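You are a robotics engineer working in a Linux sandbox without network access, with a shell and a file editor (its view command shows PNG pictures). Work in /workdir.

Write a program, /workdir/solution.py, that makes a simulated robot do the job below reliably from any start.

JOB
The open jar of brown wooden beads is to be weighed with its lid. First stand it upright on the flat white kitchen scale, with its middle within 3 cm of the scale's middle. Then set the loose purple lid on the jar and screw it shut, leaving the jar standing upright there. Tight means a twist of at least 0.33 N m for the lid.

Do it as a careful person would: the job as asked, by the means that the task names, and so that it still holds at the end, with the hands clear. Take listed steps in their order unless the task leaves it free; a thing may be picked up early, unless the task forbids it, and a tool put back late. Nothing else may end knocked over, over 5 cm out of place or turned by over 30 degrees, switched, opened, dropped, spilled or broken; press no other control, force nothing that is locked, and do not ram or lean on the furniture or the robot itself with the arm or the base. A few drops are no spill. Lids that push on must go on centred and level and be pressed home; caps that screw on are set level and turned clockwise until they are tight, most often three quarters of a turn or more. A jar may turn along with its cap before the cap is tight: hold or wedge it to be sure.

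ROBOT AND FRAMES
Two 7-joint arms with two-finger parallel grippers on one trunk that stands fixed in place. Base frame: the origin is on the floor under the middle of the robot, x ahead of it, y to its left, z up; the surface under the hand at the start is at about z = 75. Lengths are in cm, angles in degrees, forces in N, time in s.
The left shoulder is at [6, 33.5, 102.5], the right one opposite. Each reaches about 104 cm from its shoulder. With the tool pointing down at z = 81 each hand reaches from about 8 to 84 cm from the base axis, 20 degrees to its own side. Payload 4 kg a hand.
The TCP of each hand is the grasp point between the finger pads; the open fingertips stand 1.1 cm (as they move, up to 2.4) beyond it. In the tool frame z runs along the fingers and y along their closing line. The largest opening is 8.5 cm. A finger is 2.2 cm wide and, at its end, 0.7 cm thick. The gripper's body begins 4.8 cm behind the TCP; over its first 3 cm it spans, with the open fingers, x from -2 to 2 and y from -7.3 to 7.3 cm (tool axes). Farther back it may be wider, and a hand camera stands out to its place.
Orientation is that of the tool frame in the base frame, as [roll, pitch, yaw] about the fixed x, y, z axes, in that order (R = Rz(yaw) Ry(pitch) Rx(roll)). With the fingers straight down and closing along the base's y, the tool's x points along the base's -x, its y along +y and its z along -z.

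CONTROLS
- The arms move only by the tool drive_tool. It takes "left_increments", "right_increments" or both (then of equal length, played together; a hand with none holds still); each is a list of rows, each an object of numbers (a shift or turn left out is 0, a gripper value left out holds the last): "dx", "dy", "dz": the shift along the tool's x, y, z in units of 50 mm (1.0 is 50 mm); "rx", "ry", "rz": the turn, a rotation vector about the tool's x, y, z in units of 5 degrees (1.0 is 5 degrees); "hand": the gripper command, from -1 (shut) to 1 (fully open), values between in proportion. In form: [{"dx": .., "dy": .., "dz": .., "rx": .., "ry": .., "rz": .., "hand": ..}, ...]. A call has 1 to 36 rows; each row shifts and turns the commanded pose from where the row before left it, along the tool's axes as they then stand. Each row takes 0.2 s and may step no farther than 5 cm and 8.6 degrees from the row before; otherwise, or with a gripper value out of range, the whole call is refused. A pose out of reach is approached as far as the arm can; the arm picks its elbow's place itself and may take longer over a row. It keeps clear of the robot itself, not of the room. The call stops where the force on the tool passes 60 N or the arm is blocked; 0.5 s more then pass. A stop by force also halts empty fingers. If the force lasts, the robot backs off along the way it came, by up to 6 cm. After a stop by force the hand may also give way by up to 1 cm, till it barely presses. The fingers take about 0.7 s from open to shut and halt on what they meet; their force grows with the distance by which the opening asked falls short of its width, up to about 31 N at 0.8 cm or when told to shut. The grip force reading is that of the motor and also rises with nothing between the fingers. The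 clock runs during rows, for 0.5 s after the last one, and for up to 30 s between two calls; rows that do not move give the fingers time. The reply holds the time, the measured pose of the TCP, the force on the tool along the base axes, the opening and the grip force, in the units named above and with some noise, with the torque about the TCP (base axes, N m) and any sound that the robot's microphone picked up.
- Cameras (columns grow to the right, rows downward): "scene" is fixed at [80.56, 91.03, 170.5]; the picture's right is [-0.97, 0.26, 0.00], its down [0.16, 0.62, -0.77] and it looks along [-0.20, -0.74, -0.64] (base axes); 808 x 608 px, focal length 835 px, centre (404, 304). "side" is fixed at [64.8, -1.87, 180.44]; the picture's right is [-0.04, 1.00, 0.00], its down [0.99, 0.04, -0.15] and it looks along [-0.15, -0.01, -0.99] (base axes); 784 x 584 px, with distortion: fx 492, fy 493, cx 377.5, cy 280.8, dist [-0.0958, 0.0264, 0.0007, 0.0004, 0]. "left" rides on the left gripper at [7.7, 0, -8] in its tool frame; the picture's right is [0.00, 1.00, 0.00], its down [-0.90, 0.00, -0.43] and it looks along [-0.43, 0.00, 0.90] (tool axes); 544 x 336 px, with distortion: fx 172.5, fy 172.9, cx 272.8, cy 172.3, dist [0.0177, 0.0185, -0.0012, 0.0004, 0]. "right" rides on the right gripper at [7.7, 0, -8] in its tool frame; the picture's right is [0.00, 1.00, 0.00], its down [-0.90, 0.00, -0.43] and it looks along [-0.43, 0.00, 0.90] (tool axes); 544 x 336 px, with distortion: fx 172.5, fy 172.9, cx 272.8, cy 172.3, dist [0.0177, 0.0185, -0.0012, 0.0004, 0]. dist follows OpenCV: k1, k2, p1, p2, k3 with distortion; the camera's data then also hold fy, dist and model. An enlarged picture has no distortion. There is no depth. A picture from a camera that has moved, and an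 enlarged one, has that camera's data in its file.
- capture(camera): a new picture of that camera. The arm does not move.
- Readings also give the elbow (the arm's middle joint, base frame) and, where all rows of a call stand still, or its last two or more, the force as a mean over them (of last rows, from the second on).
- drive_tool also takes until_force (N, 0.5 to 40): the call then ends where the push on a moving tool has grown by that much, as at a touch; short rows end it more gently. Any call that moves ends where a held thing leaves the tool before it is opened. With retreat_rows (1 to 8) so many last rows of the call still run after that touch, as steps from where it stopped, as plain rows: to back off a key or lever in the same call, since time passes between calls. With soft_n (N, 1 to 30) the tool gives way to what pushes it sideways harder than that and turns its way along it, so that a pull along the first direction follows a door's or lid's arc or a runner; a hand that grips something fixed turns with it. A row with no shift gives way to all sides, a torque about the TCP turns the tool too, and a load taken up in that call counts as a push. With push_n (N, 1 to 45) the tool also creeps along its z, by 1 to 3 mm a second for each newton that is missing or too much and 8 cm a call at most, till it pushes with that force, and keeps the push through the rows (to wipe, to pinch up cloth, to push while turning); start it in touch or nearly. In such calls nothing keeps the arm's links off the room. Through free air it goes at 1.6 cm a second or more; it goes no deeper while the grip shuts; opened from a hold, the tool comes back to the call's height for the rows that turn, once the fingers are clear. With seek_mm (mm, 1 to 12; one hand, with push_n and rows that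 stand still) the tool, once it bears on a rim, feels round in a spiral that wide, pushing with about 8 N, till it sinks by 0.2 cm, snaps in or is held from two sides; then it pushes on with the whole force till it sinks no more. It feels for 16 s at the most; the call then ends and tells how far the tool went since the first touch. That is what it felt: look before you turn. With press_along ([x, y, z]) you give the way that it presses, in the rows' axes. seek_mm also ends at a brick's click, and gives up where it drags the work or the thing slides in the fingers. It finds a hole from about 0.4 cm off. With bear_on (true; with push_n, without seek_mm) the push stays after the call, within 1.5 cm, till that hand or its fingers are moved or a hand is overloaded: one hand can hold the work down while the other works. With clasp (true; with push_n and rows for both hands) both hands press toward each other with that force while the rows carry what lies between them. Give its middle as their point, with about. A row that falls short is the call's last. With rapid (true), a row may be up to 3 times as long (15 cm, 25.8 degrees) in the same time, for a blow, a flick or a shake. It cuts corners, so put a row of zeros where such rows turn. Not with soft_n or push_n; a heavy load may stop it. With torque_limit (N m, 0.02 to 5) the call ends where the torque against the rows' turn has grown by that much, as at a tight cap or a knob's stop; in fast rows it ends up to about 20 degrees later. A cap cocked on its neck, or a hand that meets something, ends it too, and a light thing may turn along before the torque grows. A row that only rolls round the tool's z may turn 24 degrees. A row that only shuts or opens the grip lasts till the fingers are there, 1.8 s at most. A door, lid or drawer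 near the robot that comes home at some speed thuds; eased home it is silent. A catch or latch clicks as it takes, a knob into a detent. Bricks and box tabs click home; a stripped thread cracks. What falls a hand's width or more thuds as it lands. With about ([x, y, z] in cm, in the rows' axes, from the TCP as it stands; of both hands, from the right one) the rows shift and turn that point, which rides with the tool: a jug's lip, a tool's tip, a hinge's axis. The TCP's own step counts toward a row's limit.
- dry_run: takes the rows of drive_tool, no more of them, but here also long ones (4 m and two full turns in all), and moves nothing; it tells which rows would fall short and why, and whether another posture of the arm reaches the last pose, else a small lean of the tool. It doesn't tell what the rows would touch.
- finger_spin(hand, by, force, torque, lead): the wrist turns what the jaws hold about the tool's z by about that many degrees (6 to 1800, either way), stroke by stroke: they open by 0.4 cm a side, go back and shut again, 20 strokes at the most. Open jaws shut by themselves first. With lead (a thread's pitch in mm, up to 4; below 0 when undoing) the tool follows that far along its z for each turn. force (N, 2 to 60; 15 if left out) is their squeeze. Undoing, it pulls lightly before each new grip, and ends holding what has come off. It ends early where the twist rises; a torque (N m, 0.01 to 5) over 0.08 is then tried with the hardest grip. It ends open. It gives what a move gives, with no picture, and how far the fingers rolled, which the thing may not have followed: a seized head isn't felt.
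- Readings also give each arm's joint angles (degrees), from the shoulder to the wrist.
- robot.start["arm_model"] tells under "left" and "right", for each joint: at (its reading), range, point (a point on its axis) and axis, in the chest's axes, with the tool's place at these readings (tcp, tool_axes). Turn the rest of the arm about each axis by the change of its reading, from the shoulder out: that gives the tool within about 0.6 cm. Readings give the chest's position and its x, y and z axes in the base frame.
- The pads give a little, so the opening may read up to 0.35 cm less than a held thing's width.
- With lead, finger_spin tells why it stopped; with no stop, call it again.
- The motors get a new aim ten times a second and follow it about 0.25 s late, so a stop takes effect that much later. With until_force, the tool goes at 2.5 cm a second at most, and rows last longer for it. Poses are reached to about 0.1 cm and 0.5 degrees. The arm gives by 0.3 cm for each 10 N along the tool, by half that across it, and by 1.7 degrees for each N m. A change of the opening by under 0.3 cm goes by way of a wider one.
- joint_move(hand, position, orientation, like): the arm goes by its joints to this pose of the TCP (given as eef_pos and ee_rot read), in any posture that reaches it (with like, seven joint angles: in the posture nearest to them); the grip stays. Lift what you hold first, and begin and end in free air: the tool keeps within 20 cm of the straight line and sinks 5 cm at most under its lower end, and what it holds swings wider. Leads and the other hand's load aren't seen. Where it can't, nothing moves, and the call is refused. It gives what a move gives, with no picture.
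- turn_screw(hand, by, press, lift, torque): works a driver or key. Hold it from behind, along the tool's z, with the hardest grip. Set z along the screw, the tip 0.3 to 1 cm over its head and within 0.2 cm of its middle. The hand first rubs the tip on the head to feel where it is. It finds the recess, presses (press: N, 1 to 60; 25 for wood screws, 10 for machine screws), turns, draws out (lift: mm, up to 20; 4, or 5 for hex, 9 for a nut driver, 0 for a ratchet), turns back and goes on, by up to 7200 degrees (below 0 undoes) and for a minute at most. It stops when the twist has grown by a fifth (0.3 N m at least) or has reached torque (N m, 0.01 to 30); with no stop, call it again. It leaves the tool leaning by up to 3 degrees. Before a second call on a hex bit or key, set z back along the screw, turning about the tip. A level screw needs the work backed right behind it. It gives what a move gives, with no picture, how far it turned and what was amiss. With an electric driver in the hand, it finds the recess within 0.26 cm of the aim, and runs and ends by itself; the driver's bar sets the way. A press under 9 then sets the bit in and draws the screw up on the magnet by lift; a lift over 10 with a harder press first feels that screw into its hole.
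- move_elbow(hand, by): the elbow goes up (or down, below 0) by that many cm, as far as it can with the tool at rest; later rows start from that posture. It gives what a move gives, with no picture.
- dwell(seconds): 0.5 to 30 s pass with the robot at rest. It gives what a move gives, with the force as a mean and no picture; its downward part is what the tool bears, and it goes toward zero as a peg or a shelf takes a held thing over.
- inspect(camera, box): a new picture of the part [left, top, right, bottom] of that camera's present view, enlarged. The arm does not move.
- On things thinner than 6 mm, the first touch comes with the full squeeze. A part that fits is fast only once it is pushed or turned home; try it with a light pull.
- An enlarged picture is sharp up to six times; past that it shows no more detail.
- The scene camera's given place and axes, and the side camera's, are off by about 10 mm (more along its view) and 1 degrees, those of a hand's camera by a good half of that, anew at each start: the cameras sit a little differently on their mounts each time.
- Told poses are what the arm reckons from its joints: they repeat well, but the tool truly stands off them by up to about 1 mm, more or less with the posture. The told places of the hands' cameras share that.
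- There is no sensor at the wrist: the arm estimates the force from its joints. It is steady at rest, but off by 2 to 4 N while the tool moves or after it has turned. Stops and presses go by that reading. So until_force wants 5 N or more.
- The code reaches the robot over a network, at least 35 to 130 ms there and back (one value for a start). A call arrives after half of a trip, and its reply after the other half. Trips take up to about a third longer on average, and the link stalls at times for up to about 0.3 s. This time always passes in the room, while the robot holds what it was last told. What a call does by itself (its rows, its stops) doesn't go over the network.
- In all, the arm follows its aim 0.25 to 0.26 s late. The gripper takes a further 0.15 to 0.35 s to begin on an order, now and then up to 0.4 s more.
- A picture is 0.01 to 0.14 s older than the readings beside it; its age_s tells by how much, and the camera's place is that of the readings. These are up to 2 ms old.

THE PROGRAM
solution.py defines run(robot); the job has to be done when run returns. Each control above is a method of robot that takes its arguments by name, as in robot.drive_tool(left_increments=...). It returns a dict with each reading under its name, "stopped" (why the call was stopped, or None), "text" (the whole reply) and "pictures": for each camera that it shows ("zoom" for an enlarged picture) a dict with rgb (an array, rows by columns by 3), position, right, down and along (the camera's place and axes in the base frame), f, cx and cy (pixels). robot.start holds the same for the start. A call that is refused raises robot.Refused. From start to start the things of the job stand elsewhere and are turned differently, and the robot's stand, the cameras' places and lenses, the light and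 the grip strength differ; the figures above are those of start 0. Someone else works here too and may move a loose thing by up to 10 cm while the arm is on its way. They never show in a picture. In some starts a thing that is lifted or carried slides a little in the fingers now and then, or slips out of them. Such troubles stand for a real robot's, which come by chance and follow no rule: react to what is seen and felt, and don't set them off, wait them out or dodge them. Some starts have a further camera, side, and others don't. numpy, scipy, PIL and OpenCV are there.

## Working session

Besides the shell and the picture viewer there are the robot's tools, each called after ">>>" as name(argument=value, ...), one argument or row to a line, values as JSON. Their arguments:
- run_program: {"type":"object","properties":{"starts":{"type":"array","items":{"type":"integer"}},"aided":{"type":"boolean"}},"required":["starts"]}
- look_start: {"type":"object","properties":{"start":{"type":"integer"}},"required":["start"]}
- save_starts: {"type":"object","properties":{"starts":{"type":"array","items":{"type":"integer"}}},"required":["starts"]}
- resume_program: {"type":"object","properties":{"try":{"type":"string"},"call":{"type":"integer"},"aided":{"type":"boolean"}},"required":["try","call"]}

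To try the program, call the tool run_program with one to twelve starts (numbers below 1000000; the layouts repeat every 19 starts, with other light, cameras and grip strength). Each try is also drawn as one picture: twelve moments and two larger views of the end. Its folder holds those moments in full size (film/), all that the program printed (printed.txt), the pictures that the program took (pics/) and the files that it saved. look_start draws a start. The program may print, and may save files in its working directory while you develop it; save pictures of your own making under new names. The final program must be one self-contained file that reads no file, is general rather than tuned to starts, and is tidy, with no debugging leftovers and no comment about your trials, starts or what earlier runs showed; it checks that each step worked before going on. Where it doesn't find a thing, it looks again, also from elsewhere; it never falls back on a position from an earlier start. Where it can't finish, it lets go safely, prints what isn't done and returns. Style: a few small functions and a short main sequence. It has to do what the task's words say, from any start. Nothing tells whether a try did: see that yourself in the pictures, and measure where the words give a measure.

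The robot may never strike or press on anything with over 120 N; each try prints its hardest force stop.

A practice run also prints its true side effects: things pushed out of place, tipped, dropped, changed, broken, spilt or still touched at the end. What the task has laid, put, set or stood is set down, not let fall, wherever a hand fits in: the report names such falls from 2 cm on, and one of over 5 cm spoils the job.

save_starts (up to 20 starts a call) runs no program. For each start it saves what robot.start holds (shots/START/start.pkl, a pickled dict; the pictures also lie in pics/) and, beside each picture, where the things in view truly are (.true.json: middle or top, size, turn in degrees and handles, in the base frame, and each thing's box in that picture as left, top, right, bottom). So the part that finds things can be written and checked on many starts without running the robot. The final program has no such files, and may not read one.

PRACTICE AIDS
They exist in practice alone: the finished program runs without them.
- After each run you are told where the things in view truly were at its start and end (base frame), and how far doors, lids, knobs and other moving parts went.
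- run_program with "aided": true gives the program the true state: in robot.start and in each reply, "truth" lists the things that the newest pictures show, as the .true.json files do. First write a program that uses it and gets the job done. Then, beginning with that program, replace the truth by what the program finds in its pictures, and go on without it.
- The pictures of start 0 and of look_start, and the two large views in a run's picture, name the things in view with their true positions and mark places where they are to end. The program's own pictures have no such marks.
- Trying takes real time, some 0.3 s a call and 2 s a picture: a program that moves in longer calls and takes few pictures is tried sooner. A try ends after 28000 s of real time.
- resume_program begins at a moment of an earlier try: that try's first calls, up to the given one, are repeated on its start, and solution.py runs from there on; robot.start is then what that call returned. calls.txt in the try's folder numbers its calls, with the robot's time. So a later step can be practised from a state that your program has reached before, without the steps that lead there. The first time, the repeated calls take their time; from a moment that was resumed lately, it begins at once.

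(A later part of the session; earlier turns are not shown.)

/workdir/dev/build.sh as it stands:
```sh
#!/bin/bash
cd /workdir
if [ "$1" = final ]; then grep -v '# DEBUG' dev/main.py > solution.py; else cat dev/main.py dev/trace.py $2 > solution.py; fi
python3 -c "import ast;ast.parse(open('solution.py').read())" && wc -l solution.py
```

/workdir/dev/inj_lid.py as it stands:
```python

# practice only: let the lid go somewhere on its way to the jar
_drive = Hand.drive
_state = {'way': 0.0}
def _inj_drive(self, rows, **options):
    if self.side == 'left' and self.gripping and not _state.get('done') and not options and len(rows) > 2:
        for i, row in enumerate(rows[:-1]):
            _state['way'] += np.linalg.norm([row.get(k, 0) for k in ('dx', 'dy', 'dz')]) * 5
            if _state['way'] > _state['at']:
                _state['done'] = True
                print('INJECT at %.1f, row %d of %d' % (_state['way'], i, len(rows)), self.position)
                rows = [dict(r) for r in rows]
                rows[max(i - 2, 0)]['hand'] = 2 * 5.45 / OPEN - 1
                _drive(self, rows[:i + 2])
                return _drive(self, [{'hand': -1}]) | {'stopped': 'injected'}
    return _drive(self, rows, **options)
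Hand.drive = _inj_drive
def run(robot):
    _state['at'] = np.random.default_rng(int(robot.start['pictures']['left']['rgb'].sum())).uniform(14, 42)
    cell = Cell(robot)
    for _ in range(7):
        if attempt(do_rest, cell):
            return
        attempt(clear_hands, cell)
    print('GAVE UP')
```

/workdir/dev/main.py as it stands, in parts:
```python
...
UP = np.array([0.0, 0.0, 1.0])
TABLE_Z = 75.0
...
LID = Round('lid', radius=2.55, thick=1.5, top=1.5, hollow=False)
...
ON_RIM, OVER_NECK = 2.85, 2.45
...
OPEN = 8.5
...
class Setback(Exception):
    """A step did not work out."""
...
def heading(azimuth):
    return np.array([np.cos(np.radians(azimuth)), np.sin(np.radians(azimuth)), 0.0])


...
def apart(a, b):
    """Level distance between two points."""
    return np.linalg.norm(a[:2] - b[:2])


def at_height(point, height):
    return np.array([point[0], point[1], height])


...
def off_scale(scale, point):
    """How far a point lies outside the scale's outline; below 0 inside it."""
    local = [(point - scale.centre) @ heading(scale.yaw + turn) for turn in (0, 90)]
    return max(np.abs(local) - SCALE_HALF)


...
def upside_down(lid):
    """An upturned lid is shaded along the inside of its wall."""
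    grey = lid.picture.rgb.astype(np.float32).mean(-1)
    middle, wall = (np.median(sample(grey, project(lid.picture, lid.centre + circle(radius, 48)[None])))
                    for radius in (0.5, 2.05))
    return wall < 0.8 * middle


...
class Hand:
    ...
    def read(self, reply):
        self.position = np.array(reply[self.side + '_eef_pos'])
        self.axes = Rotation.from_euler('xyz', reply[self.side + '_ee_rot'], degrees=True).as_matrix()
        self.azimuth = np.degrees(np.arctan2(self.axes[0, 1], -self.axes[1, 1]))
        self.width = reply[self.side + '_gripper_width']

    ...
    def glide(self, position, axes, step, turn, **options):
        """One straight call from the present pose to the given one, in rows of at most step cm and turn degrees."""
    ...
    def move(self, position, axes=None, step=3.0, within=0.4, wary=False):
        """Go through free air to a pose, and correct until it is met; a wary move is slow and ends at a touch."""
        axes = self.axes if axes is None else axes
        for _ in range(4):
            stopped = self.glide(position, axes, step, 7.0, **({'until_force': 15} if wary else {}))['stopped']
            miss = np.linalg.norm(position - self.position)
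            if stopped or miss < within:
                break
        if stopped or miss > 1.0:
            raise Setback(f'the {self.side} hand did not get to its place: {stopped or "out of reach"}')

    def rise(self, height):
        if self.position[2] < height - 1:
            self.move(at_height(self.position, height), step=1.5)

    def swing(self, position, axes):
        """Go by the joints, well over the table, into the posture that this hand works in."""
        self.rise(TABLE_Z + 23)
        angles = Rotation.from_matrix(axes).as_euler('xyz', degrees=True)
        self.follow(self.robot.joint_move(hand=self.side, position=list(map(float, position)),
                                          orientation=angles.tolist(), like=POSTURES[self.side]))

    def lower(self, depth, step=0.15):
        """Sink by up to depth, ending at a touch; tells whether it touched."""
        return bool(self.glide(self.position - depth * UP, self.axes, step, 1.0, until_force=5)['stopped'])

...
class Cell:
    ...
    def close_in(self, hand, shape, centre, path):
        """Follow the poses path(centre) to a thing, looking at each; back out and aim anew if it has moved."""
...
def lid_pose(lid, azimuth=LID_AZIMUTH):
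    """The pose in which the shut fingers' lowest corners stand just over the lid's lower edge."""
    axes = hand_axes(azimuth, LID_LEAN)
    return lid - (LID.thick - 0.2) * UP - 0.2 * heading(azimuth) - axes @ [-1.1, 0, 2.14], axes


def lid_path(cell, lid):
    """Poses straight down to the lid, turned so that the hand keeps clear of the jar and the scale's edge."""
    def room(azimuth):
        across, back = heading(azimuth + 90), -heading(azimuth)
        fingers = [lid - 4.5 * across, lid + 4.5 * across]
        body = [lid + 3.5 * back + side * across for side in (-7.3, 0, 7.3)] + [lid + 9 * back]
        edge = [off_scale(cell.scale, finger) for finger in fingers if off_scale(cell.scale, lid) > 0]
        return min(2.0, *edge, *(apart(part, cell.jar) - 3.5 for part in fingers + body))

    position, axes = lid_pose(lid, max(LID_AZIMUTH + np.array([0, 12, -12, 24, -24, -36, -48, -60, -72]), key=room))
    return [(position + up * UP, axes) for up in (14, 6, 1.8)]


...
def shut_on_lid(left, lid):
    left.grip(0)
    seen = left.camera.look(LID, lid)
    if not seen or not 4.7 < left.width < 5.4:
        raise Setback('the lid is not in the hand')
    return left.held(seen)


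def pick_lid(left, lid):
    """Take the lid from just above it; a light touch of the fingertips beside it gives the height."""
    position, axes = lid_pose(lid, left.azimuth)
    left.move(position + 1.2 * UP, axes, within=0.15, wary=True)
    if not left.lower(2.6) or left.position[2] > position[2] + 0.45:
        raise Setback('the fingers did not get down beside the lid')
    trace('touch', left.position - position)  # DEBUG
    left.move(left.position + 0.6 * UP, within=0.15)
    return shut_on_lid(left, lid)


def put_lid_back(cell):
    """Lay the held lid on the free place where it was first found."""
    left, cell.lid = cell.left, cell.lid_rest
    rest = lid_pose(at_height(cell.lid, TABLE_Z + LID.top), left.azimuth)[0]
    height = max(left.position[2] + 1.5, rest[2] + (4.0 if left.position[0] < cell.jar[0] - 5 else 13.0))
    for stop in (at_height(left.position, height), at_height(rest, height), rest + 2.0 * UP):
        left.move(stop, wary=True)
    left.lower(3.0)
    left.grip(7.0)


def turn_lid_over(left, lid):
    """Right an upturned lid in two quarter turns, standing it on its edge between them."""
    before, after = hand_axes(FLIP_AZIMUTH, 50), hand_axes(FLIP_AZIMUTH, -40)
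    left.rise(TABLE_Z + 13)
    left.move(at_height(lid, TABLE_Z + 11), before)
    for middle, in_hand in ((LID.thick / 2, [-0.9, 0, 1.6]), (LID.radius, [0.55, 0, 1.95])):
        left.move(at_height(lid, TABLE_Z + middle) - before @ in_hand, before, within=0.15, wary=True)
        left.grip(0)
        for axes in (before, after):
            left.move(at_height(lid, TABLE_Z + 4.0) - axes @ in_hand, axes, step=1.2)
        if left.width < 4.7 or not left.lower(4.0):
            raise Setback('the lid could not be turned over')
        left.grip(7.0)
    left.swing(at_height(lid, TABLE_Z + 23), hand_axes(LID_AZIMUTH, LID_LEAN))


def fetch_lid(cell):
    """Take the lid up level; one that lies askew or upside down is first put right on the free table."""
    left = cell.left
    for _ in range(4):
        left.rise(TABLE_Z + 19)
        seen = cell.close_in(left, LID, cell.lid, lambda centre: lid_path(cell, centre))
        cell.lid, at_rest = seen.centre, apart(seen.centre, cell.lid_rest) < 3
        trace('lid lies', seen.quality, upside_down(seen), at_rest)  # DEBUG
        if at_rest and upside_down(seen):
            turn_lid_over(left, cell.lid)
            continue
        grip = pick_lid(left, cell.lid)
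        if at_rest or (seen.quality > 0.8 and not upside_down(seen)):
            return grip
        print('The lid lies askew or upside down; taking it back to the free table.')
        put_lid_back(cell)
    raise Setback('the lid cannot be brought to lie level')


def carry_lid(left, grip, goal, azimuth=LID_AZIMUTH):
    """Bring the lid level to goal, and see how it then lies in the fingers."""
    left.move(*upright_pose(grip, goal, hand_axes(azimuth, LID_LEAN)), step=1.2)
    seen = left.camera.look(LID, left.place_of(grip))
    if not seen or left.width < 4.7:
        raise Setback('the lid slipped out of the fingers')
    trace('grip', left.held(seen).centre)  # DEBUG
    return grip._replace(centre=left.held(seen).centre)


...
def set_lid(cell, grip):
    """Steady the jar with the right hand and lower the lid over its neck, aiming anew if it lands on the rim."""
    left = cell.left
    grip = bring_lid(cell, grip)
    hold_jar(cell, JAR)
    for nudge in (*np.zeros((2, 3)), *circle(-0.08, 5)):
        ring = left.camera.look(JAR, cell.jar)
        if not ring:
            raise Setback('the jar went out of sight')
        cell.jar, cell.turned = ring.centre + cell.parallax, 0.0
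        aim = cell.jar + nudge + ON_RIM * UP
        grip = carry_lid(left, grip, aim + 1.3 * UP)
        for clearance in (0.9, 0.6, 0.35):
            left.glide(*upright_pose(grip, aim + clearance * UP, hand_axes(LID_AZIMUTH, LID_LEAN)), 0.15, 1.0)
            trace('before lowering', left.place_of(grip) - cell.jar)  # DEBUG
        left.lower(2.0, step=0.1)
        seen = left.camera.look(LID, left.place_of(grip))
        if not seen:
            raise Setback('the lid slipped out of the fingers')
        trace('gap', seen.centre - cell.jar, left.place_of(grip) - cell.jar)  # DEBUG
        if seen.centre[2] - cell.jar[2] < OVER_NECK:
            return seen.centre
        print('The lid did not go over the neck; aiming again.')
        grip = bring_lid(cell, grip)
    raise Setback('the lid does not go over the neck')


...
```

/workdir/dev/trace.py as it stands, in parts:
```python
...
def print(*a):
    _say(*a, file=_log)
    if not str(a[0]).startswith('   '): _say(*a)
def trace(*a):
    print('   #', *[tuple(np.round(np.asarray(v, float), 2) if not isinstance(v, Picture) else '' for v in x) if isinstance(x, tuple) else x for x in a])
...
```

```bash
cd /workdir && awk '/INJECT/{f=1} f' runs/019_start10/trace.txt | grep -E 'look.* lid |^[A-Z]|#' | cut -c1-150 | head -60; echo; grep -B8 -A8 -m1 '^Setback' runs/019_start9/trace.txt | cut -c1-170
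```

```text
INJECT at 40.2, row 4 of 8 [71.03 18.73 90.11]
Setback: the left hand did not get to its place: injected.
    look47 left lid guess [78.46 15.84 87.43] ->  TRUE [70.9 19.9 78.3] tilt 180
    look48 left lid guess [53.11 10.03 76.36] ->  TRUE [70.9 19.9 78.3] tilt 180
The lid is not where it was; looking again.
    look49 left lid guess [72.  20.5 77.4] -> [71.45 20.09 77.81] q0.97 tilt 0.0 TRUE [70.9 19.9 78.3] tilt 180
    look50 left lid guess [71.45 20.09 77.81] -> [71.01 19.91 78.12] q1.00 tilt 0.0 TRUE [70.9 19.9 78.3] tilt 180
    look51 left lid guess [71.01 19.91 78.12] -> [71.01 19.92 78.14] q1.00 tilt 0.0 TRUE [70.9 19.9 78.3] tilt 180
    look52 left lid guess [71.01 19.92 78.14] -> [71.02 19.92 78.16] q1.00 tilt 0.0 TRUE [70.9 19.9 78.3] tilt 180
   # lid lies 1.0 True False
   # touch [-0.    0.05 -0.53]
    look53 left lid guess [71.02 19.92 78.16] -> [71.1  20.01 78.22] q1.00 tilt 0.0 TRUE [71.  20.  78.3] tilt 180
The lid lies askew or upside down; taking it back to the free table.
    look54 left lid guess [53.62 10.09 77.06] -> [53.41 10.08 76.42] q1.00 tilt 0.0 TRUE [53.3 10.1 76.5] tilt 180
    look55 left lid guess [53.41 10.08 76.42] -> [53.42 10.1  76.41] q1.00 tilt 0.0 TRUE [53.3 10.1 76.5] tilt 180
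    look56 left lid guess [53.42 10.1  76.41] -> [53.42 10.11 76.42] q1.00 tilt 0.0 TRUE [53.3 10.1 76.5] tilt 180
   # lid lies 1.0 True True
Setback: the left hand did not get to its place: stopped in row 2 (left hand): the held thing left the tool; the commanded pose is now the measured on
    look57 left lid guess [78.46 15.84 87.43] ->  TRUE [51.2  7.  76.5] tilt 180
    look58 left lid guess [53.42 10.11 76.42] -> [51.25  6.9  76.39] q0.94 tilt 0.0 TRUE [51.2  7.  76.5] tilt 180
The lid is not where it was; looking again.
    look59 left lid guess [51.5  7.  77.4] -> [51.24  6.91 76.38] q0.96 tilt 0.0 TRUE [51.2  7.  76.5] tilt 180
    look60 left lid guess [51.24  6.91 76.38] -> [51.29  6.93 76.42] q1.00 tilt 0.0 TRUE [51.2  7.  76.5] tilt 180
    look61 left lid guess [51.29  6.93 76.42] -> [51.29  6.96 76.41] q1.00 tilt 0.0 TRUE [51.2  7.  76.5] tilt 180
    look62 left lid guess [51.29  6.96 76.41] -> [51.29  6.96 76.43] q1.00 tilt 0.0 TRUE [51.2  7.  76.5] tilt 180
   # lid lies 1.0 True False
   # touch [ 0.12 -0.02 -0.56]
    look63 left lid guess [51.29  6.96 76.43] -> [51.27  6.97 76.42] q0.91 tilt 0.0 TRUE [51.2  6.9 76.5] tilt 180
The lid lies askew or upside down; taking it back to the free table.
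    look64 left lid guess [53.62 10.09 77.06] -> [53.52 10.2  76.42] q1.00 tilt 0.0 TRUE [53.4 10.2 76.5] tilt 180
    look65 left lid guess [53.52 10.2  76.42] -> [53.52 10.22 76.42] q1.00 tilt 0.0 TRUE [53.4 10.2 76.5] tilt 180
    look66 left lid guess [53.52 10.22 76.42] -> [53.54 10.24 76.42] q1.00 tilt 0.0 TRUE [53.4 10.2 76.5] tilt 180
   # lid lies 1.0 True True
Setback: the left hand did not get to its place: stopped in row 3 (left hand): the held thing left the tool; the commanded pose is now the measured on
    look67 left lid guess [78.46 15.84 87.43] ->  TRUE [51.6  7.  76.5] tilt 180
    look68 left lid guess [53.54 10.24 76.42] -> [51.64  6.93 76.39] q0.96 tilt 0.0 TRUE [51.6  7.  76.5] tilt 180
The lid is not where it was; looking again.
    look69 left lid guess [51.75  7.   77.4 ] -> [51.66  6.94 76.39] q0.92 tilt 0.0 TRUE [51.6  7.  76.5] tilt 180
    look70 left lid guess [51.66  6.94 76.39] -> [51.71  6.93 76.42] q1.00 tilt 0.0 TRUE [51.6  7.  76.5] tilt 180
    look71 left lid guess [51.71  6.93 76.42] -> [51.7   6.97 76.41] q1.00 tilt 0.0 TRUE [51.6  7.  76.5] tilt 180
    look72 left lid guess [51.7   6.97 76.41] -> [51.72  7.   76.39] q1.00 tilt 0.0 TRUE [51.6  7.  76.5] tilt 180
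   # lid lies 1.0 True False
   # touch [ 0.07 -0.04 -0.53]
    look73 left lid guess [51.72  7.   76.39] -> [51.75  7.09 76.41] q1.00 tilt 0.0 TRUE [51.6  7.  76.5] tilt 180
The lid lies askew or upside down; taking it back to the free table.
    look74 left lid guess [53.62 10.09 77.06] -> [53.61 10.06 76.41] q1.00 tilt 0.0 TRUE [53.5 10.1 76.5] tilt 180
    look75 left lid guess [53.61 10.06 76.41] -> [53.6  10.11 76.4 ] q1.00 tilt 0.0 TRUE [53.5 10.1 76.5] tilt 180
    look76 left lid guess [53.6  10.11 76.4 ] -> [53.65 10.14 76.4 ] q1.00 tilt 0.0 TRUE [53.5 10.1 76.5] tilt 180
   # lid lies 1.0 True True
    look77 left lid guess [53.65 10.14 76.4 ] -> [53.89 10.42 76.31] q0.90 tilt 0.0 TRUE [53.8 10.4 76.5] tilt 0
    look78 left lid guess [53.89 10.42 76.31] -> [53.89 10.47 76.33] q0.90 tilt 0.0 TRUE [53.8 10.4 76.5] tilt 0
    look79 left lid guess [53.89 10.47 76.33] -> [53.91 10.46 76.33] q0.98 tilt 0.0 TRUE [53.8 10.4 76.5] tilt 0
   # lid lies 0.9777777777777777 False True
   # touch [ 0.03 -0.01 -0.47]
    look80 left lid guess [53.91 10.46 76.33] -> [53.93 10.53 76.31] q1.00 tilt 0.0 TRUE [53.8 10.5 76.5] tilt 0
    look81 left lid guess [53.98 10.51 79.33] -> [54.   10.48 79.32] q0.99 tilt 0.0 TRUE [53.9 10.5 79.5] tilt 0
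   # grip [-0.3  -0.05  1.31]
    look82 left lid guess [71.78 15.95 79.24] -> [71.81 15.98 79.12] q0.99 tilt 0.0 TRUE [71.7 15.9 79.1] tilt 4
   # grip [-0.35 -0.09  1.41]
    look83 left lid guess [71.78 15.76 88.98] -> [71.89 15.67 89.16] q0.94 tilt 0.0 TRUE [71.8 15.6 88.9] tilt 8

   # touch [ 0.03 -0.1  -0.47]
      t102 l [52.49  5.01 77.5 ] az -22.0 lean 35.3 w 7.04 0.0 F [-0.2, 0.8, 0.1] q [55, 46, 27, 123, 23, -22, -43]  
      t104 l [52.5   5.   77.52] az -22.0 lean 35.3 w 5.09 43.4 F [-0.5, 1.1, -0.8] q [55, 46, 27, 123, 23, -21, -43]  
    look39 left lid guess [52.97  4.88 76.32] -> [52.95  4.8  76.31] q0.91 tilt 0.0 TRUE [53.   4.9 76.5] tilt 0
      t105 l [52.58  5.01 80.51] az -22.0 lean 35.3 w 5.09 43.4 F [0.5, -0.2, -0.3] q [54, 40, 26, 122, 25, -16, -43]  
    look40 left lid guess [53.03  4.81 79.3 ] -> [53.02  4.85 79.25] q0.91 tilt 0.0 TRUE [53.1  5.  79.5] tilt 0
   # grip [-0.34 -0.01  1.29]
      t108 l [64.24  8.77 80.56] az -21.9 lean 35.3 w 0.0 32.3 F [0.3, 1.9, 0.7] q [28, 44, 7, 106, 39, -6, -42] stopped in row 12 (left hand): the held thing left the to
Setback: the left hand did not get to its place: stopped in row 12 (left hand): the held thing left the tool; the commanded pose is now the measured one.
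      t110 l [64.15  8.65 80.56] az -21.9 lean 35.3 w 7.04 0.1 F [-0.3, -0.1, 0.8] q [28, 44, 7, 106, 39, -6, -42]  
      t112 l [64.11  8.63 96.03] az -21.9 lean 35.3 w 7.04 0.0 F [0.1, 0.5, 0.3] q [8, 30, -22, 97, 33, 22, -30]  
      t113 l [64.1   8.62 96.02] az -21.9 lean 35.3 w 7.04 0.1 F [-0.1, -0.3, 0.3] q [8, 30, -22, 97, 33, 22, -30]  
      t115 l [77.93 10.92 90.95] az -22.0 lean 35.0 w 7.04 0.1 F [-0.2, 0.6, 0.6] q [2, 49, -27, 73, 34, 29, -17]  
    look41 left lid guess [78.4  10.71 87.35] ->  TRUE [59.   7.2 76.5] tilt 0
      t116 l [77.93 10.89 94.06] az -22.0 lean 35.0 w 7.04 0.1 F [0.2, 0.5, 0.2] q [1, 47, -29, 71, 32, 33, -15]  
      t119 l [52.47  5.13 91.33] az -22.0 lean 35.0 w 7.04 0.1 F [-0.2, -0.5, 1.6] q [41, 24, 8, 117, 41, 7, -52]  
    look42 left lid guess [52.97  4.88 76.32] -> [59.09  7.04 76.11] q0.31 tilt 0.0 TRUE [59.   7.2 76.5] tilt 0
```

View /workdir/runs/019_start4/film.png

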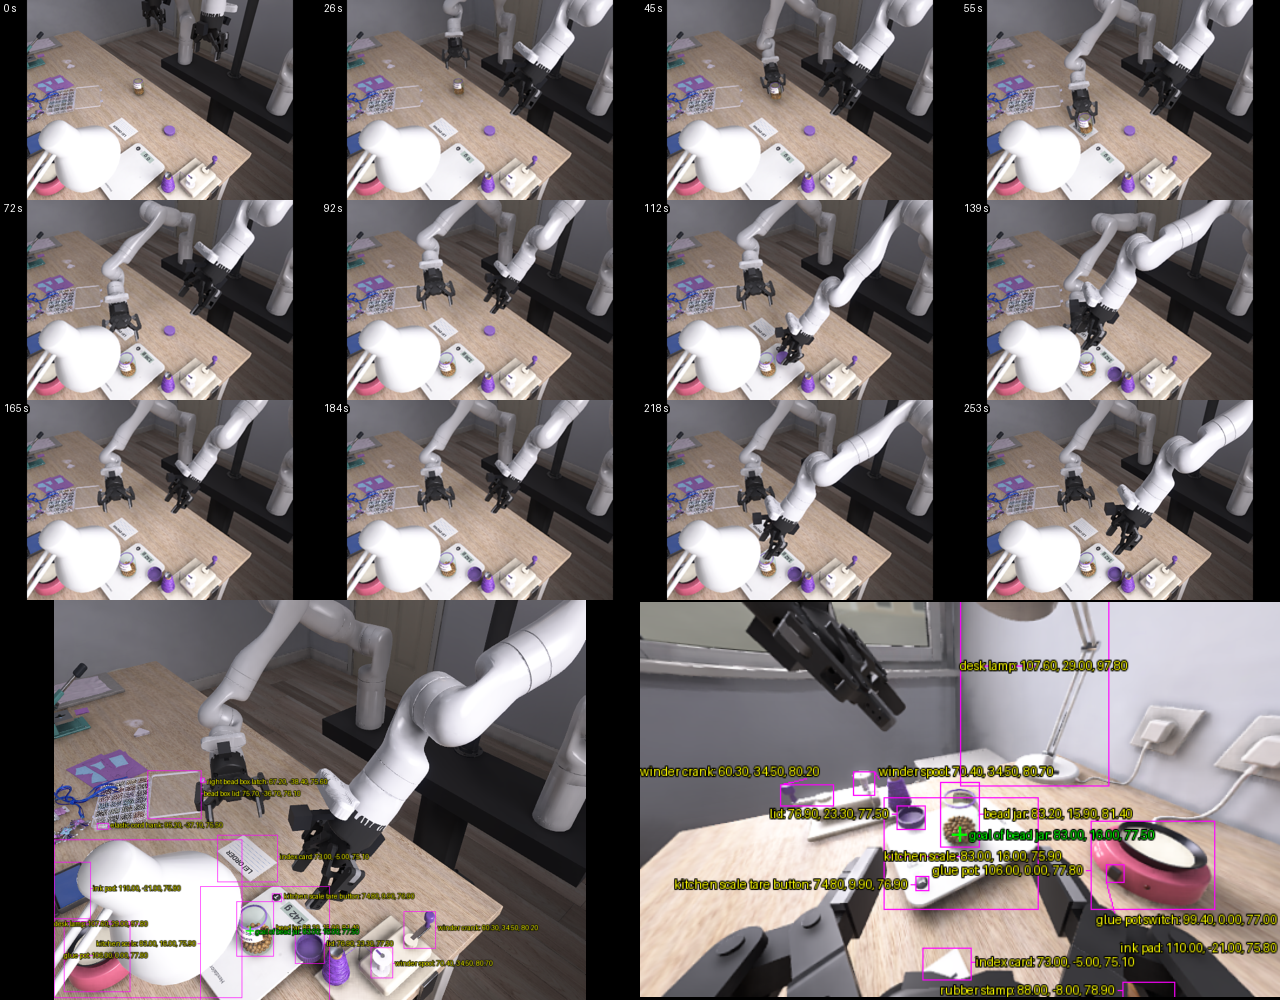

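```bash
cd /workdir && grep -A14 '# lid lies 1.0 True True' runs/019_start10/trace.txt | cut -c1-190 | grep -v look | head -48; awk '/INJECT/{f=1} f' runs/019_start10/trace.txt | grep -E 'look(8[3-9]|9[0-9]).* lid |# gap|# grip' | cut -c1-130 | sed -n 2,26p
```

```text
   # lid lies 1.0 True True
      t185 l [52.94 10.3  88.04] az -21.9 lean 35.0 w 7.05 0.0 F [-0.5, 0.2, 0.4] q [36, 26, 11, 124, 22, -4, -28]  
      t188 l [53.4  10.16 86.01] az 55.0 lean 50.0 w 7.05 0.0 F [1.1, -2.3, -0.6] q [86, 72, 74, 88, -20, 56, -81]  
      t192 l [53.06  9.56 77.39] az 54.9 lean 50.0 w 7.05 0.1 F [-0.9, 1.1, 0.6] q [85, 80, 68, 87, -24, 52, -86]  
      t194 l [53.06  9.55 77.41] az 54.8 lean 50.0 w 5.04 23.5 F [-0.9, 1.2, 0.0] q [85, 80, 68, 87, -24, 52, -86]  
      t196 l [53.05  9.58 80.68] az 55.4 lean 50.0 w 5.04 23.3 F [0.1, 1.1, -1.0] q [86, 77, 70, 87, -22, 54, -85]  
      t199 l [54.39 11.55 79.71] az 54.7 lean 40.0 w 5.04 23.9 F [-3.3, 4.5, 0.5] q [17, 61, 26, 72, -53, 86, -32]  
      t202 l [54.44 11.59 78.06] az 54.7 lean 40.0 w 5.04 23.8 F [-0.3, 1.9, 1.8] q [18, 63, 26, 72, -54, 85, -30] stopped in row 14 (left hand): the force on the tool changed by as much as 
      t204 l [54.43 11.59 78.05] az 54.7 lean 40.0 w 7.05 0.0 F [-0.2, 2.2, 1.2] q [18, 63, 26, 72, -54, 85, -30]  
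      t207 l [52.35  8.65 78.35] az 55.0 lean 50.0 w 7.05 0.1 F [2.1, -6.3, -2.2] q [86, 80, 69, 86, -24, 54, -86]  
      t208 l [52.32  8.6  78.39] az 55.2 lean 50.0 w 0.0 13.6 F [2.7, -6.5, -0.3] q [86, 80, 69, 86, -23, 55, -86]  
      t209 l [52.36  8.63 78.76] az 55.2 lean 50.1 w 0.0 14.1 F [2.6, -6.7, -0.7] q [86, 79, 70, 86, -23, 55, -86] stopped in row 2 (left hand): the held thing left the tool; the commanded p
Setback: the left hand did not get to its place: stopped in row 2 (left hand): the held thing left the tool; the commanded pose is now the measured one.
      t211 l [52.33  8.62 78.74] az 55.2 lean 50.0 w 7.05 0.0 F [2.7, -6.5, -1.4] q [86, 79, 69, 86, -23, 55, -86]  
      t214 l [52.35  8.64 96.04] az 55.2 lean 50.0 w 7.05 0.0 F [2.0, -5.1, -1.8] q [88, 64, 79, 83, -14, 67, -79]  
--
   # lid lies 1.0 True True
      t261 l [53.09 10.42 88.  ] az -21.8 lean 35.0 w 7.09 0.0 F [0.4, -1.2, -0.7] q [32, 26, 6, 123, -6, -4, 0]  
      t264 l [53.52 10.22 86.02] az 55.1 lean 50.2 w 7.09 0.1 F [1.1, -1.3, -1.3] q [88, 81, 87, 88, -35, 62, -69]  
      t268 l [53.19  9.72 77.46] az 55.1 lean 50.2 w 7.05 0.1 F [-0.4, 0.9, 0.1] q [88, 89, 81, 87, -40, 59, -74]  
      t270 l [53.16  9.69 77.48] az 54.7 lean 50.1 w 4.97 23.3 F [-0.8, 0.4, -0.4] q [88, 89, 81, 87, -40, 58, -74]  
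      t271 l [53.19  9.76 80.69] az 55.3 lean 50.1 w 4.97 23.9 F [-0.2, -0.9, -1.0] q [88, 86, 83, 87, -38, 61, -72]  
      t275 l [54.51 11.61 79.66] az 54.6 lean 40.1 w 4.97 23.9 F [-3.4, 5.2, 1.2] q [25, 66, 44, 72, -66, 96, -26]  
      t278 l [54.5  11.63 78.09] az 54.5 lean 40.3 w 4.97 23.4 F [-0.3, -1.1, -1.0] q [25, 67, 43, 72, -66, 95, -25] stopped in row 14 (left hand): the force on the tool changed by as much a
      t279 l [54.5  11.64 78.08] az 54.5 lean 40.3 w 6.99 0.0 F [0.1, -1.4, -1.6] q [25, 67, 43, 72, -66, 95, -25]  
      t282 l [52.5   8.73 78.38] az 55.3 lean 50.1 w 6.99 0.0 F [4.6, -3.4, -0.8] q [89, 88, 81, 86, -39, 60, -75]  
      t284 l [52.52  8.74 78.41] az 55.2 lean 50.2 w 0.0 14.0 F [4.8, -3.6, 0.0] q [89, 88, 81, 86, -39, 60, -75]  
      t285 l [52.5   8.75 78.89] az 55.2 lean 50.2 w 0.0 19.0 F [4.9, -4.5, 0.1] q [89, 87, 82, 86, -38, 60, -75] stopped in row 3 (left hand): the held thing left the tool; the commanded po
Setback: the left hand did not get to its place: stopped in row 3 (left hand): the held thing left the tool; the commanded pose is now the measured one.
      t287 l [52.5   8.74 78.9 ] az 55.2 lean 50.2 w 6.99 0.1 F [4.9, -4.2, 0.0] q [89, 87, 82, 86, -38, 60, -75]  
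      t290 l [52.45  8.74 95.96] az 55.3 lean 50.2 w 6.99 0.1 F [4.4, -3.9, -0.8] q [89, 72, 91, 83, -27, 70, -68]  
--
   # lid lies 1.0 True True
      t337 l [53.03 10.28 88.07] az -22.0 lean 35.0 w 7.09 0.0 F [1.1, 0.4, -0.9] q [29, 26, 2, 123, -30, -4, 26]  
      t340 l [53.71 10.13 85.97] az 55.2 lean 50.4 w 7.05 0.2 F [1.1, -0.4, -0.2] q [88, 86, 93, 87, -43, 67, -64]  
      t345 l [53.21  9.64 77.42] az 54.9 lean 50.0 w 7.05 0.1 F [0.5, -0.8, 1.2] q [88, 94, 89, 87, -48, 64, -68]  
      t346 l [53.21  9.64 77.43] az 55.0 lean 50.0 w 5.04 23.2 F [0.5, -0.8, 0.9] q [88, 94, 89, 87, -48, 64, -68]  
      t348 l [53.26  9.59 80.76] az 55.0 lean 50.0 w 5.04 24.4 F [-0.8, 0.0, -0.5] q [88, 91, 90, 87, -46, 65, -67]  
      t351 l [54.7  11.56 79.59] az 54.7 lean 39.9 w 5.04 23.5 F [-2.7, 3.8, -1.9] q [28, 68, 51, 72, -71, 100, -24]  
      t354 l [54.68 11.57 78.02] az 54.7 lean 39.8 w 5.04 23.5 F [-0.7, 0.4, 3.1] q [28, 70, 50, 72, -72, 99, -24] stopped in row 14 (left hand): the force on the tool changed by as much as 
      t356 l [54.68 11.57 78.01] az 54.7 lean 39.8 w 7.05 0.1 F [-0.7, 0.5, 2.1] q [28, 70, 50, 72, -72, 99, -24]  
      t359 l [52.6   8.59 78.41] az 55.1 lean 50.0 w 7.05 0.1 F [2.9, -5.1, -1.2] q [89, 92, 88, 86, -46, 65, -70]  
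      t361 l [52.61  8.61 78.4 ] az 55.1 lean 50.0 w 5.04 24.1 F [2.8, -5.0, -0.7] q [89, 92, 88, 86, -46, 65, -70]  
      t362 l [52.61  8.59 79.85] az 55.0 lean 49.9 w 5.01 22.5 F [4.1, -4.7, -0.9] q [89, 91, 88, 86, -45, 65, -70]  
      t365 l [54.2  10.87 80.78] az 55.0 lean 40.2 w 5.01 22.3 F [-0.4, 0.3, -0.1] q [28, 67, 50, 72, -70, 100, -26]  
      t370 l [54.18 10.94 78.34] az 54.9 lean 40.3 w 5.01 22.9 F [1.7, -0.5, -0.1] q [28, 69, 49, 72, -71, 98, -25] stopped in row 20 (left hand): the force on the tool changed by as much as
      t371 l [54.18 10.94 78.35] az 54.9 lean 40.3 w 6.99 0.1 F [1.8, -0.6, -0.2] q [28, 69, 49, 72, -71, 98, -25]  
   # grip [-0.35 -0.09  1.41]
    look83 left lid guess [71.78 15.76 88.98] -> [71.89 15.67 89.16] q0.94 tilt 0.0 TRUE [71.8 15.6 88.9] tilt 8
   # grip [-0.13 -0.06  1.34]
    look84 left lid guess [71.46 18.65 88.9 ] -> [71.46 18.66 88.92] q0.92 tilt 0.0 TRUE [71.4 18.6 88.7] tilt 8
   # grip [-0.12 -0.07  1.33]
    look90 left lid guess [78.55 15.8  88.64] -> [78.58 15.76 88.64] q0.90 tilt 0.0 TRUE [78.4 15.8 88.4] tilt 8
   # grip [-0.09 -0.04  1.35]
    look91 left lid guess [78.56 15.81 87.77] -> [78.54 15.83 87.77] q0.89 tilt 0.0 TRUE [78.4 15.8 87.5] tilt 8
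   # gap [0.03 0.01 3.18] [ 0.05 -0.    3.18]
    look92 left lid guess [78.48 15.83 88.89] -> [78.44 15.83 88.91] q0.92 tilt 0.0 TRUE [78.4 15.8 88.6] tilt 8
   # grip [-0.11 -0.02  1.31]
    look93 left lid guess [71.59 18.62 88.88] -> [71.63 18.67 88.85] q0.93 tilt 0.0 TRUE [71.5 18.6 88.6] tilt 8
   # grip [-0.11 -0.08  1.35]
    look95 left lid guess [78.52 15.85 88.66] -> [78.52 15.8  88.7 ] q0.92 tilt 0.0 TRUE [78.4 15.8 88.4] tilt 8
   # grip [-0.08 -0.04  1.33]
    look96 left lid guess [78.5  15.82 87.79] -> [78.5  15.83 87.8 ] q0.90 tilt 0.0 TRUE [78.4 15.8 87.5] tilt 8
   # gap [-0.01  0.01  3.23] [-0.01  0.    3.22]
    look97 left lid guess [78.51 15.84 88.87] -> [78.49 15.84 88.88] q0.91 tilt 0.0 TRUE [78.4 15.8 88.6] tilt 8
   # grip [-0.09 -0.03  1.31]
    look98 left lid guess [71.6  18.63 88.94] -> [71.58 18.69 88.9 ] q0.92 tilt 0.0 TRUE [71.5 18.6 88.6] tilt 8
   # grip [-0.13 -0.08  1.33]
   # grip [-0.08 -0.04  1.32]
   # gap [-0.08 -0.07  3.22] [-0.04 -0.07  3.22]
   # grip [-0.09 -0.    1.31]
   # grip [-0.11 -0.09  1.33]
```

```bash
cd /workdir && grep -h '# gap' runs/014_*/trace.txt runs/019_*/trace.txt | awk '{gsub(/[\[\]]/," "); if ($5>2.3) print $3,$4,$5}' | tr '\n' ';'; echo; cp dev/main.py dev/main_v4.py; python3 - <<'E'
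s=open('dev/main.py').read()
def rep(a,b,n=1):
    global s
    assert s.count(a)==n,(a,s.count(a))
    s=s.replace(a,b)
rep("""            stopped = self.glide(position, axes, step, 7.0, **({'until_force': 15} if wary else {}))['stopped']
""","""            stopped = self.glide(position, axes, step, 2.3 * step, **({'until_force': 15} if wary else {}))['stopped']
""")
rep("""        return min(2.0, *edge, *(apart(part, cell.jar) - 3.5 for part in fingers + body))
""","""        as_it_is = abs(azimuth - cell.left.azimuth) < 3
        return min(2.0, *edge, *(apart(part, cell.jar) - 3.5 for part in fingers + body)) + 0.4 * as_it_is
""")
rep("for up in (14, 6, 1.8)]","for up in (14, 6)]")
a=s.index("def pick_lid(left, lid):"); b=s.index("def put_lid_back(")
s=s[:a]+'''def reach_round_lid(left, lid):
    """Lower the open fingers beside the lid, where a light touch gives the height; tells whether they got there."""
    position, axes = lid_pose(lid, left.azimuth)
    blocked = left.glide(position + 1.2 * UP, axes, 0.5, 3.0, until_force=15)['stopped']
    if blocked or not left.lower(2.6) or left.position[2] > position[2] + 0.45:
        return False
    trace('touch', left.position - position)  # DEBUG
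    left.move(at_height(position, left.position[2] + 0.6), within=0.15)
    return True


def drag_lid_out(cell):
    """Draw a hemmed-in lid some way toward a freer place with the shut fingertips."""
    left = cell.left
    free = cell.jar - 8 * heading(0) if off_scale(cell.scale, cell.lid) < 0 else cell.lid_rest
    way = at_height(free - cell.lid, 0) * 5 / max(apart(free, cell.lid), 5)
    left.rise(cell.lid[2] + 8)
    left.grip(0)
    left.move(*lid_pose(cell.lid + 3 * UP, left.azimuth), wary=True)
    if left.lower(3.8):
        left.glide(left.position + way, left.axes, 0.3, 1.0, push_n=4)
        cell.lid = cell.lid + way
    left.rise(cell.lid[2] + 8)
    left.grip(7.0)


'''+s[b:]
rep("""            raise Setback('the lid could not be turned over')
        left.grip(7.0)
""","""            raise Setback('the lid could not be turned over')
        left.grip(OPEN)
""")
rep("""before, within=0.15, wary=True)
        left.grip(0)
        for axes in (before, after):""","""before, 1.2, within=0.15, wary=True)
        left.grip(0)
        if left.width < 4.7:
            break
        for axes in (before, after):""")
rep("""        if left.width < 4.7 or not left.lower(4.0):
            raise Setback('the lid could not be turned over')
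        left.grip(OPEN)
    left.swing(""","""        left.lower(4.0)
        left.grip(OPEN)
    left.grip(7.0)
    left.swing(""")
a=s.index("def fetch_lid(cell):"); b=s.index("def carry_lid(")
s=s[:a]+'''def fetch_lid(cell):
    """Take the lid up level; one that is hemmed in, askew or upside down is first put right."""
    left = cell.left
    for _ in range(6):
        left.rise(TABLE_Z + 19)
        seen = cell.close_in(left, LID, cell.lid, lambda centre: lid_path(cell, centre))
        cell.lid, at_rest = seen.centre, apart(seen.centre, cell.lid_rest) < 5
        trace('lid lies', seen.quality, upside_down(seen), at_rest)  # DEBUG
        if at_rest and upside_down(seen):
            print('The lid lies upside down; turning it over.')
            turn_lid_over(left, cell.lid)
        elif not reach_round_lid(left, cell.lid):
            print('The fingers do not get down beside the lid; drawing it out.')
            drag_lid_out(cell)
        else:
            grip = shut_on_lid(left, cell.lid)
            if at_rest or (seen.quality > 0.8 and not upside_down(seen)):
                return grip
            print('The lid lies askew or upside down; taking it back to the free table.')
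            put_lid_back(cell)
    raise Setback('the lid cannot be brought to lie level')


'''+s[b:]
rep("""        print('The lid did not go over the neck; aiming again.')
""","""        if seen.centre[2] - cell.jar[2] > ON_RIM + 0.25:
            raise Setback('the lid has tilted in the fingers')
        print('The lid did not go over the neck; aiming again.')
""")
open('dev/main.py','w').write(s)
E
sed -n '/^def turn_lid_over/,/^def fetch_lid/p' dev/main.py; dev/build.sh debug dev/inj_lid.py
```

```text
0.01 0.02 2.86;0.08 0.04 2.85;0.03 -0.05 2.83;0.03 0.11 2.86;-0.04 0.05 2.86;0.01 -0.14 2.85;0.02 0.02 2.9;0.03 -0.01 2.8;0.03 0.01 3.18;-0.01 0.01 3.23;-0.08 -0.07 3.22;-0.01 -0.06 3.31;0.1 -0.05 3.27;0.16 0.04 3.36;0.01 0.06 3.42;
def turn_lid_over(left, lid):
    """Right an upturned lid in two quarter turns, standing it on its edge between them."""
    before, after = hand_axes(FLIP_AZIMUTH, 50), hand_axes(FLIP_AZIMUTH, -40)
    left.rise(TABLE_Z + 13)
    left.move(at_height(lid, TABLE_Z + 11), before)
    for middle, in_hand in ((LID.thick / 2, [-0.9, 0, 1.6]), (LID.radius, [0.55, 0, 1.95])):
        left.move(at_height(lid, TABLE_Z + middle) - before @ in_hand, before, 1.2, within=0.15, wary=True)
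        left.grip(0)
        if left.width < 4.7:
            break
        for axes in (before, after):
            left.move(at_height(lid, TABLE_Z + 4.0) - axes @ in_hand, axes, step=1.2)
        left.lower(4.0)
        left.grip(OPEN)
    left.grip(7.0)
    left.swing(at_height(lid, TABLE_Z + 23), hand_axes(LID_AZIMUTH, LID_LEAN))


def fetch_lid(cell):
880 solution.py
```

```bash
cd /workdir && sed -i "s/^    cell = Cell(robot)/    _state['at'] = _state['at'] if _state['at'] > 33 else 31 + _state['at'] % 11\n    cell = Cell(robot)/" dev/inj_lid.py && dev/build.sh debug dev/inj_lid.py && tail -12 solution.py
```

```text
881 solution.py
                return _drive(self, [{'hand': -1}]) | {'stopped': 'injected'}
    return _drive(self, rows, **options)
Hand.drive = _inj_drive
def run(robot):
    _state['at'] = np.random.default_rng(int(robot.start['pictures']['left']['rgb'].sum())).uniform(14, 42)
    _state['at'] = _state['at'] if _state['at'] > 33 else 31 + _state['at'] % 11
    cell = Cell(robot)
    for _ in range(7):
        if attempt(do_rest, cell):
            return
        attempt(clear_hands, cell)
    print('GAVE UP')
```

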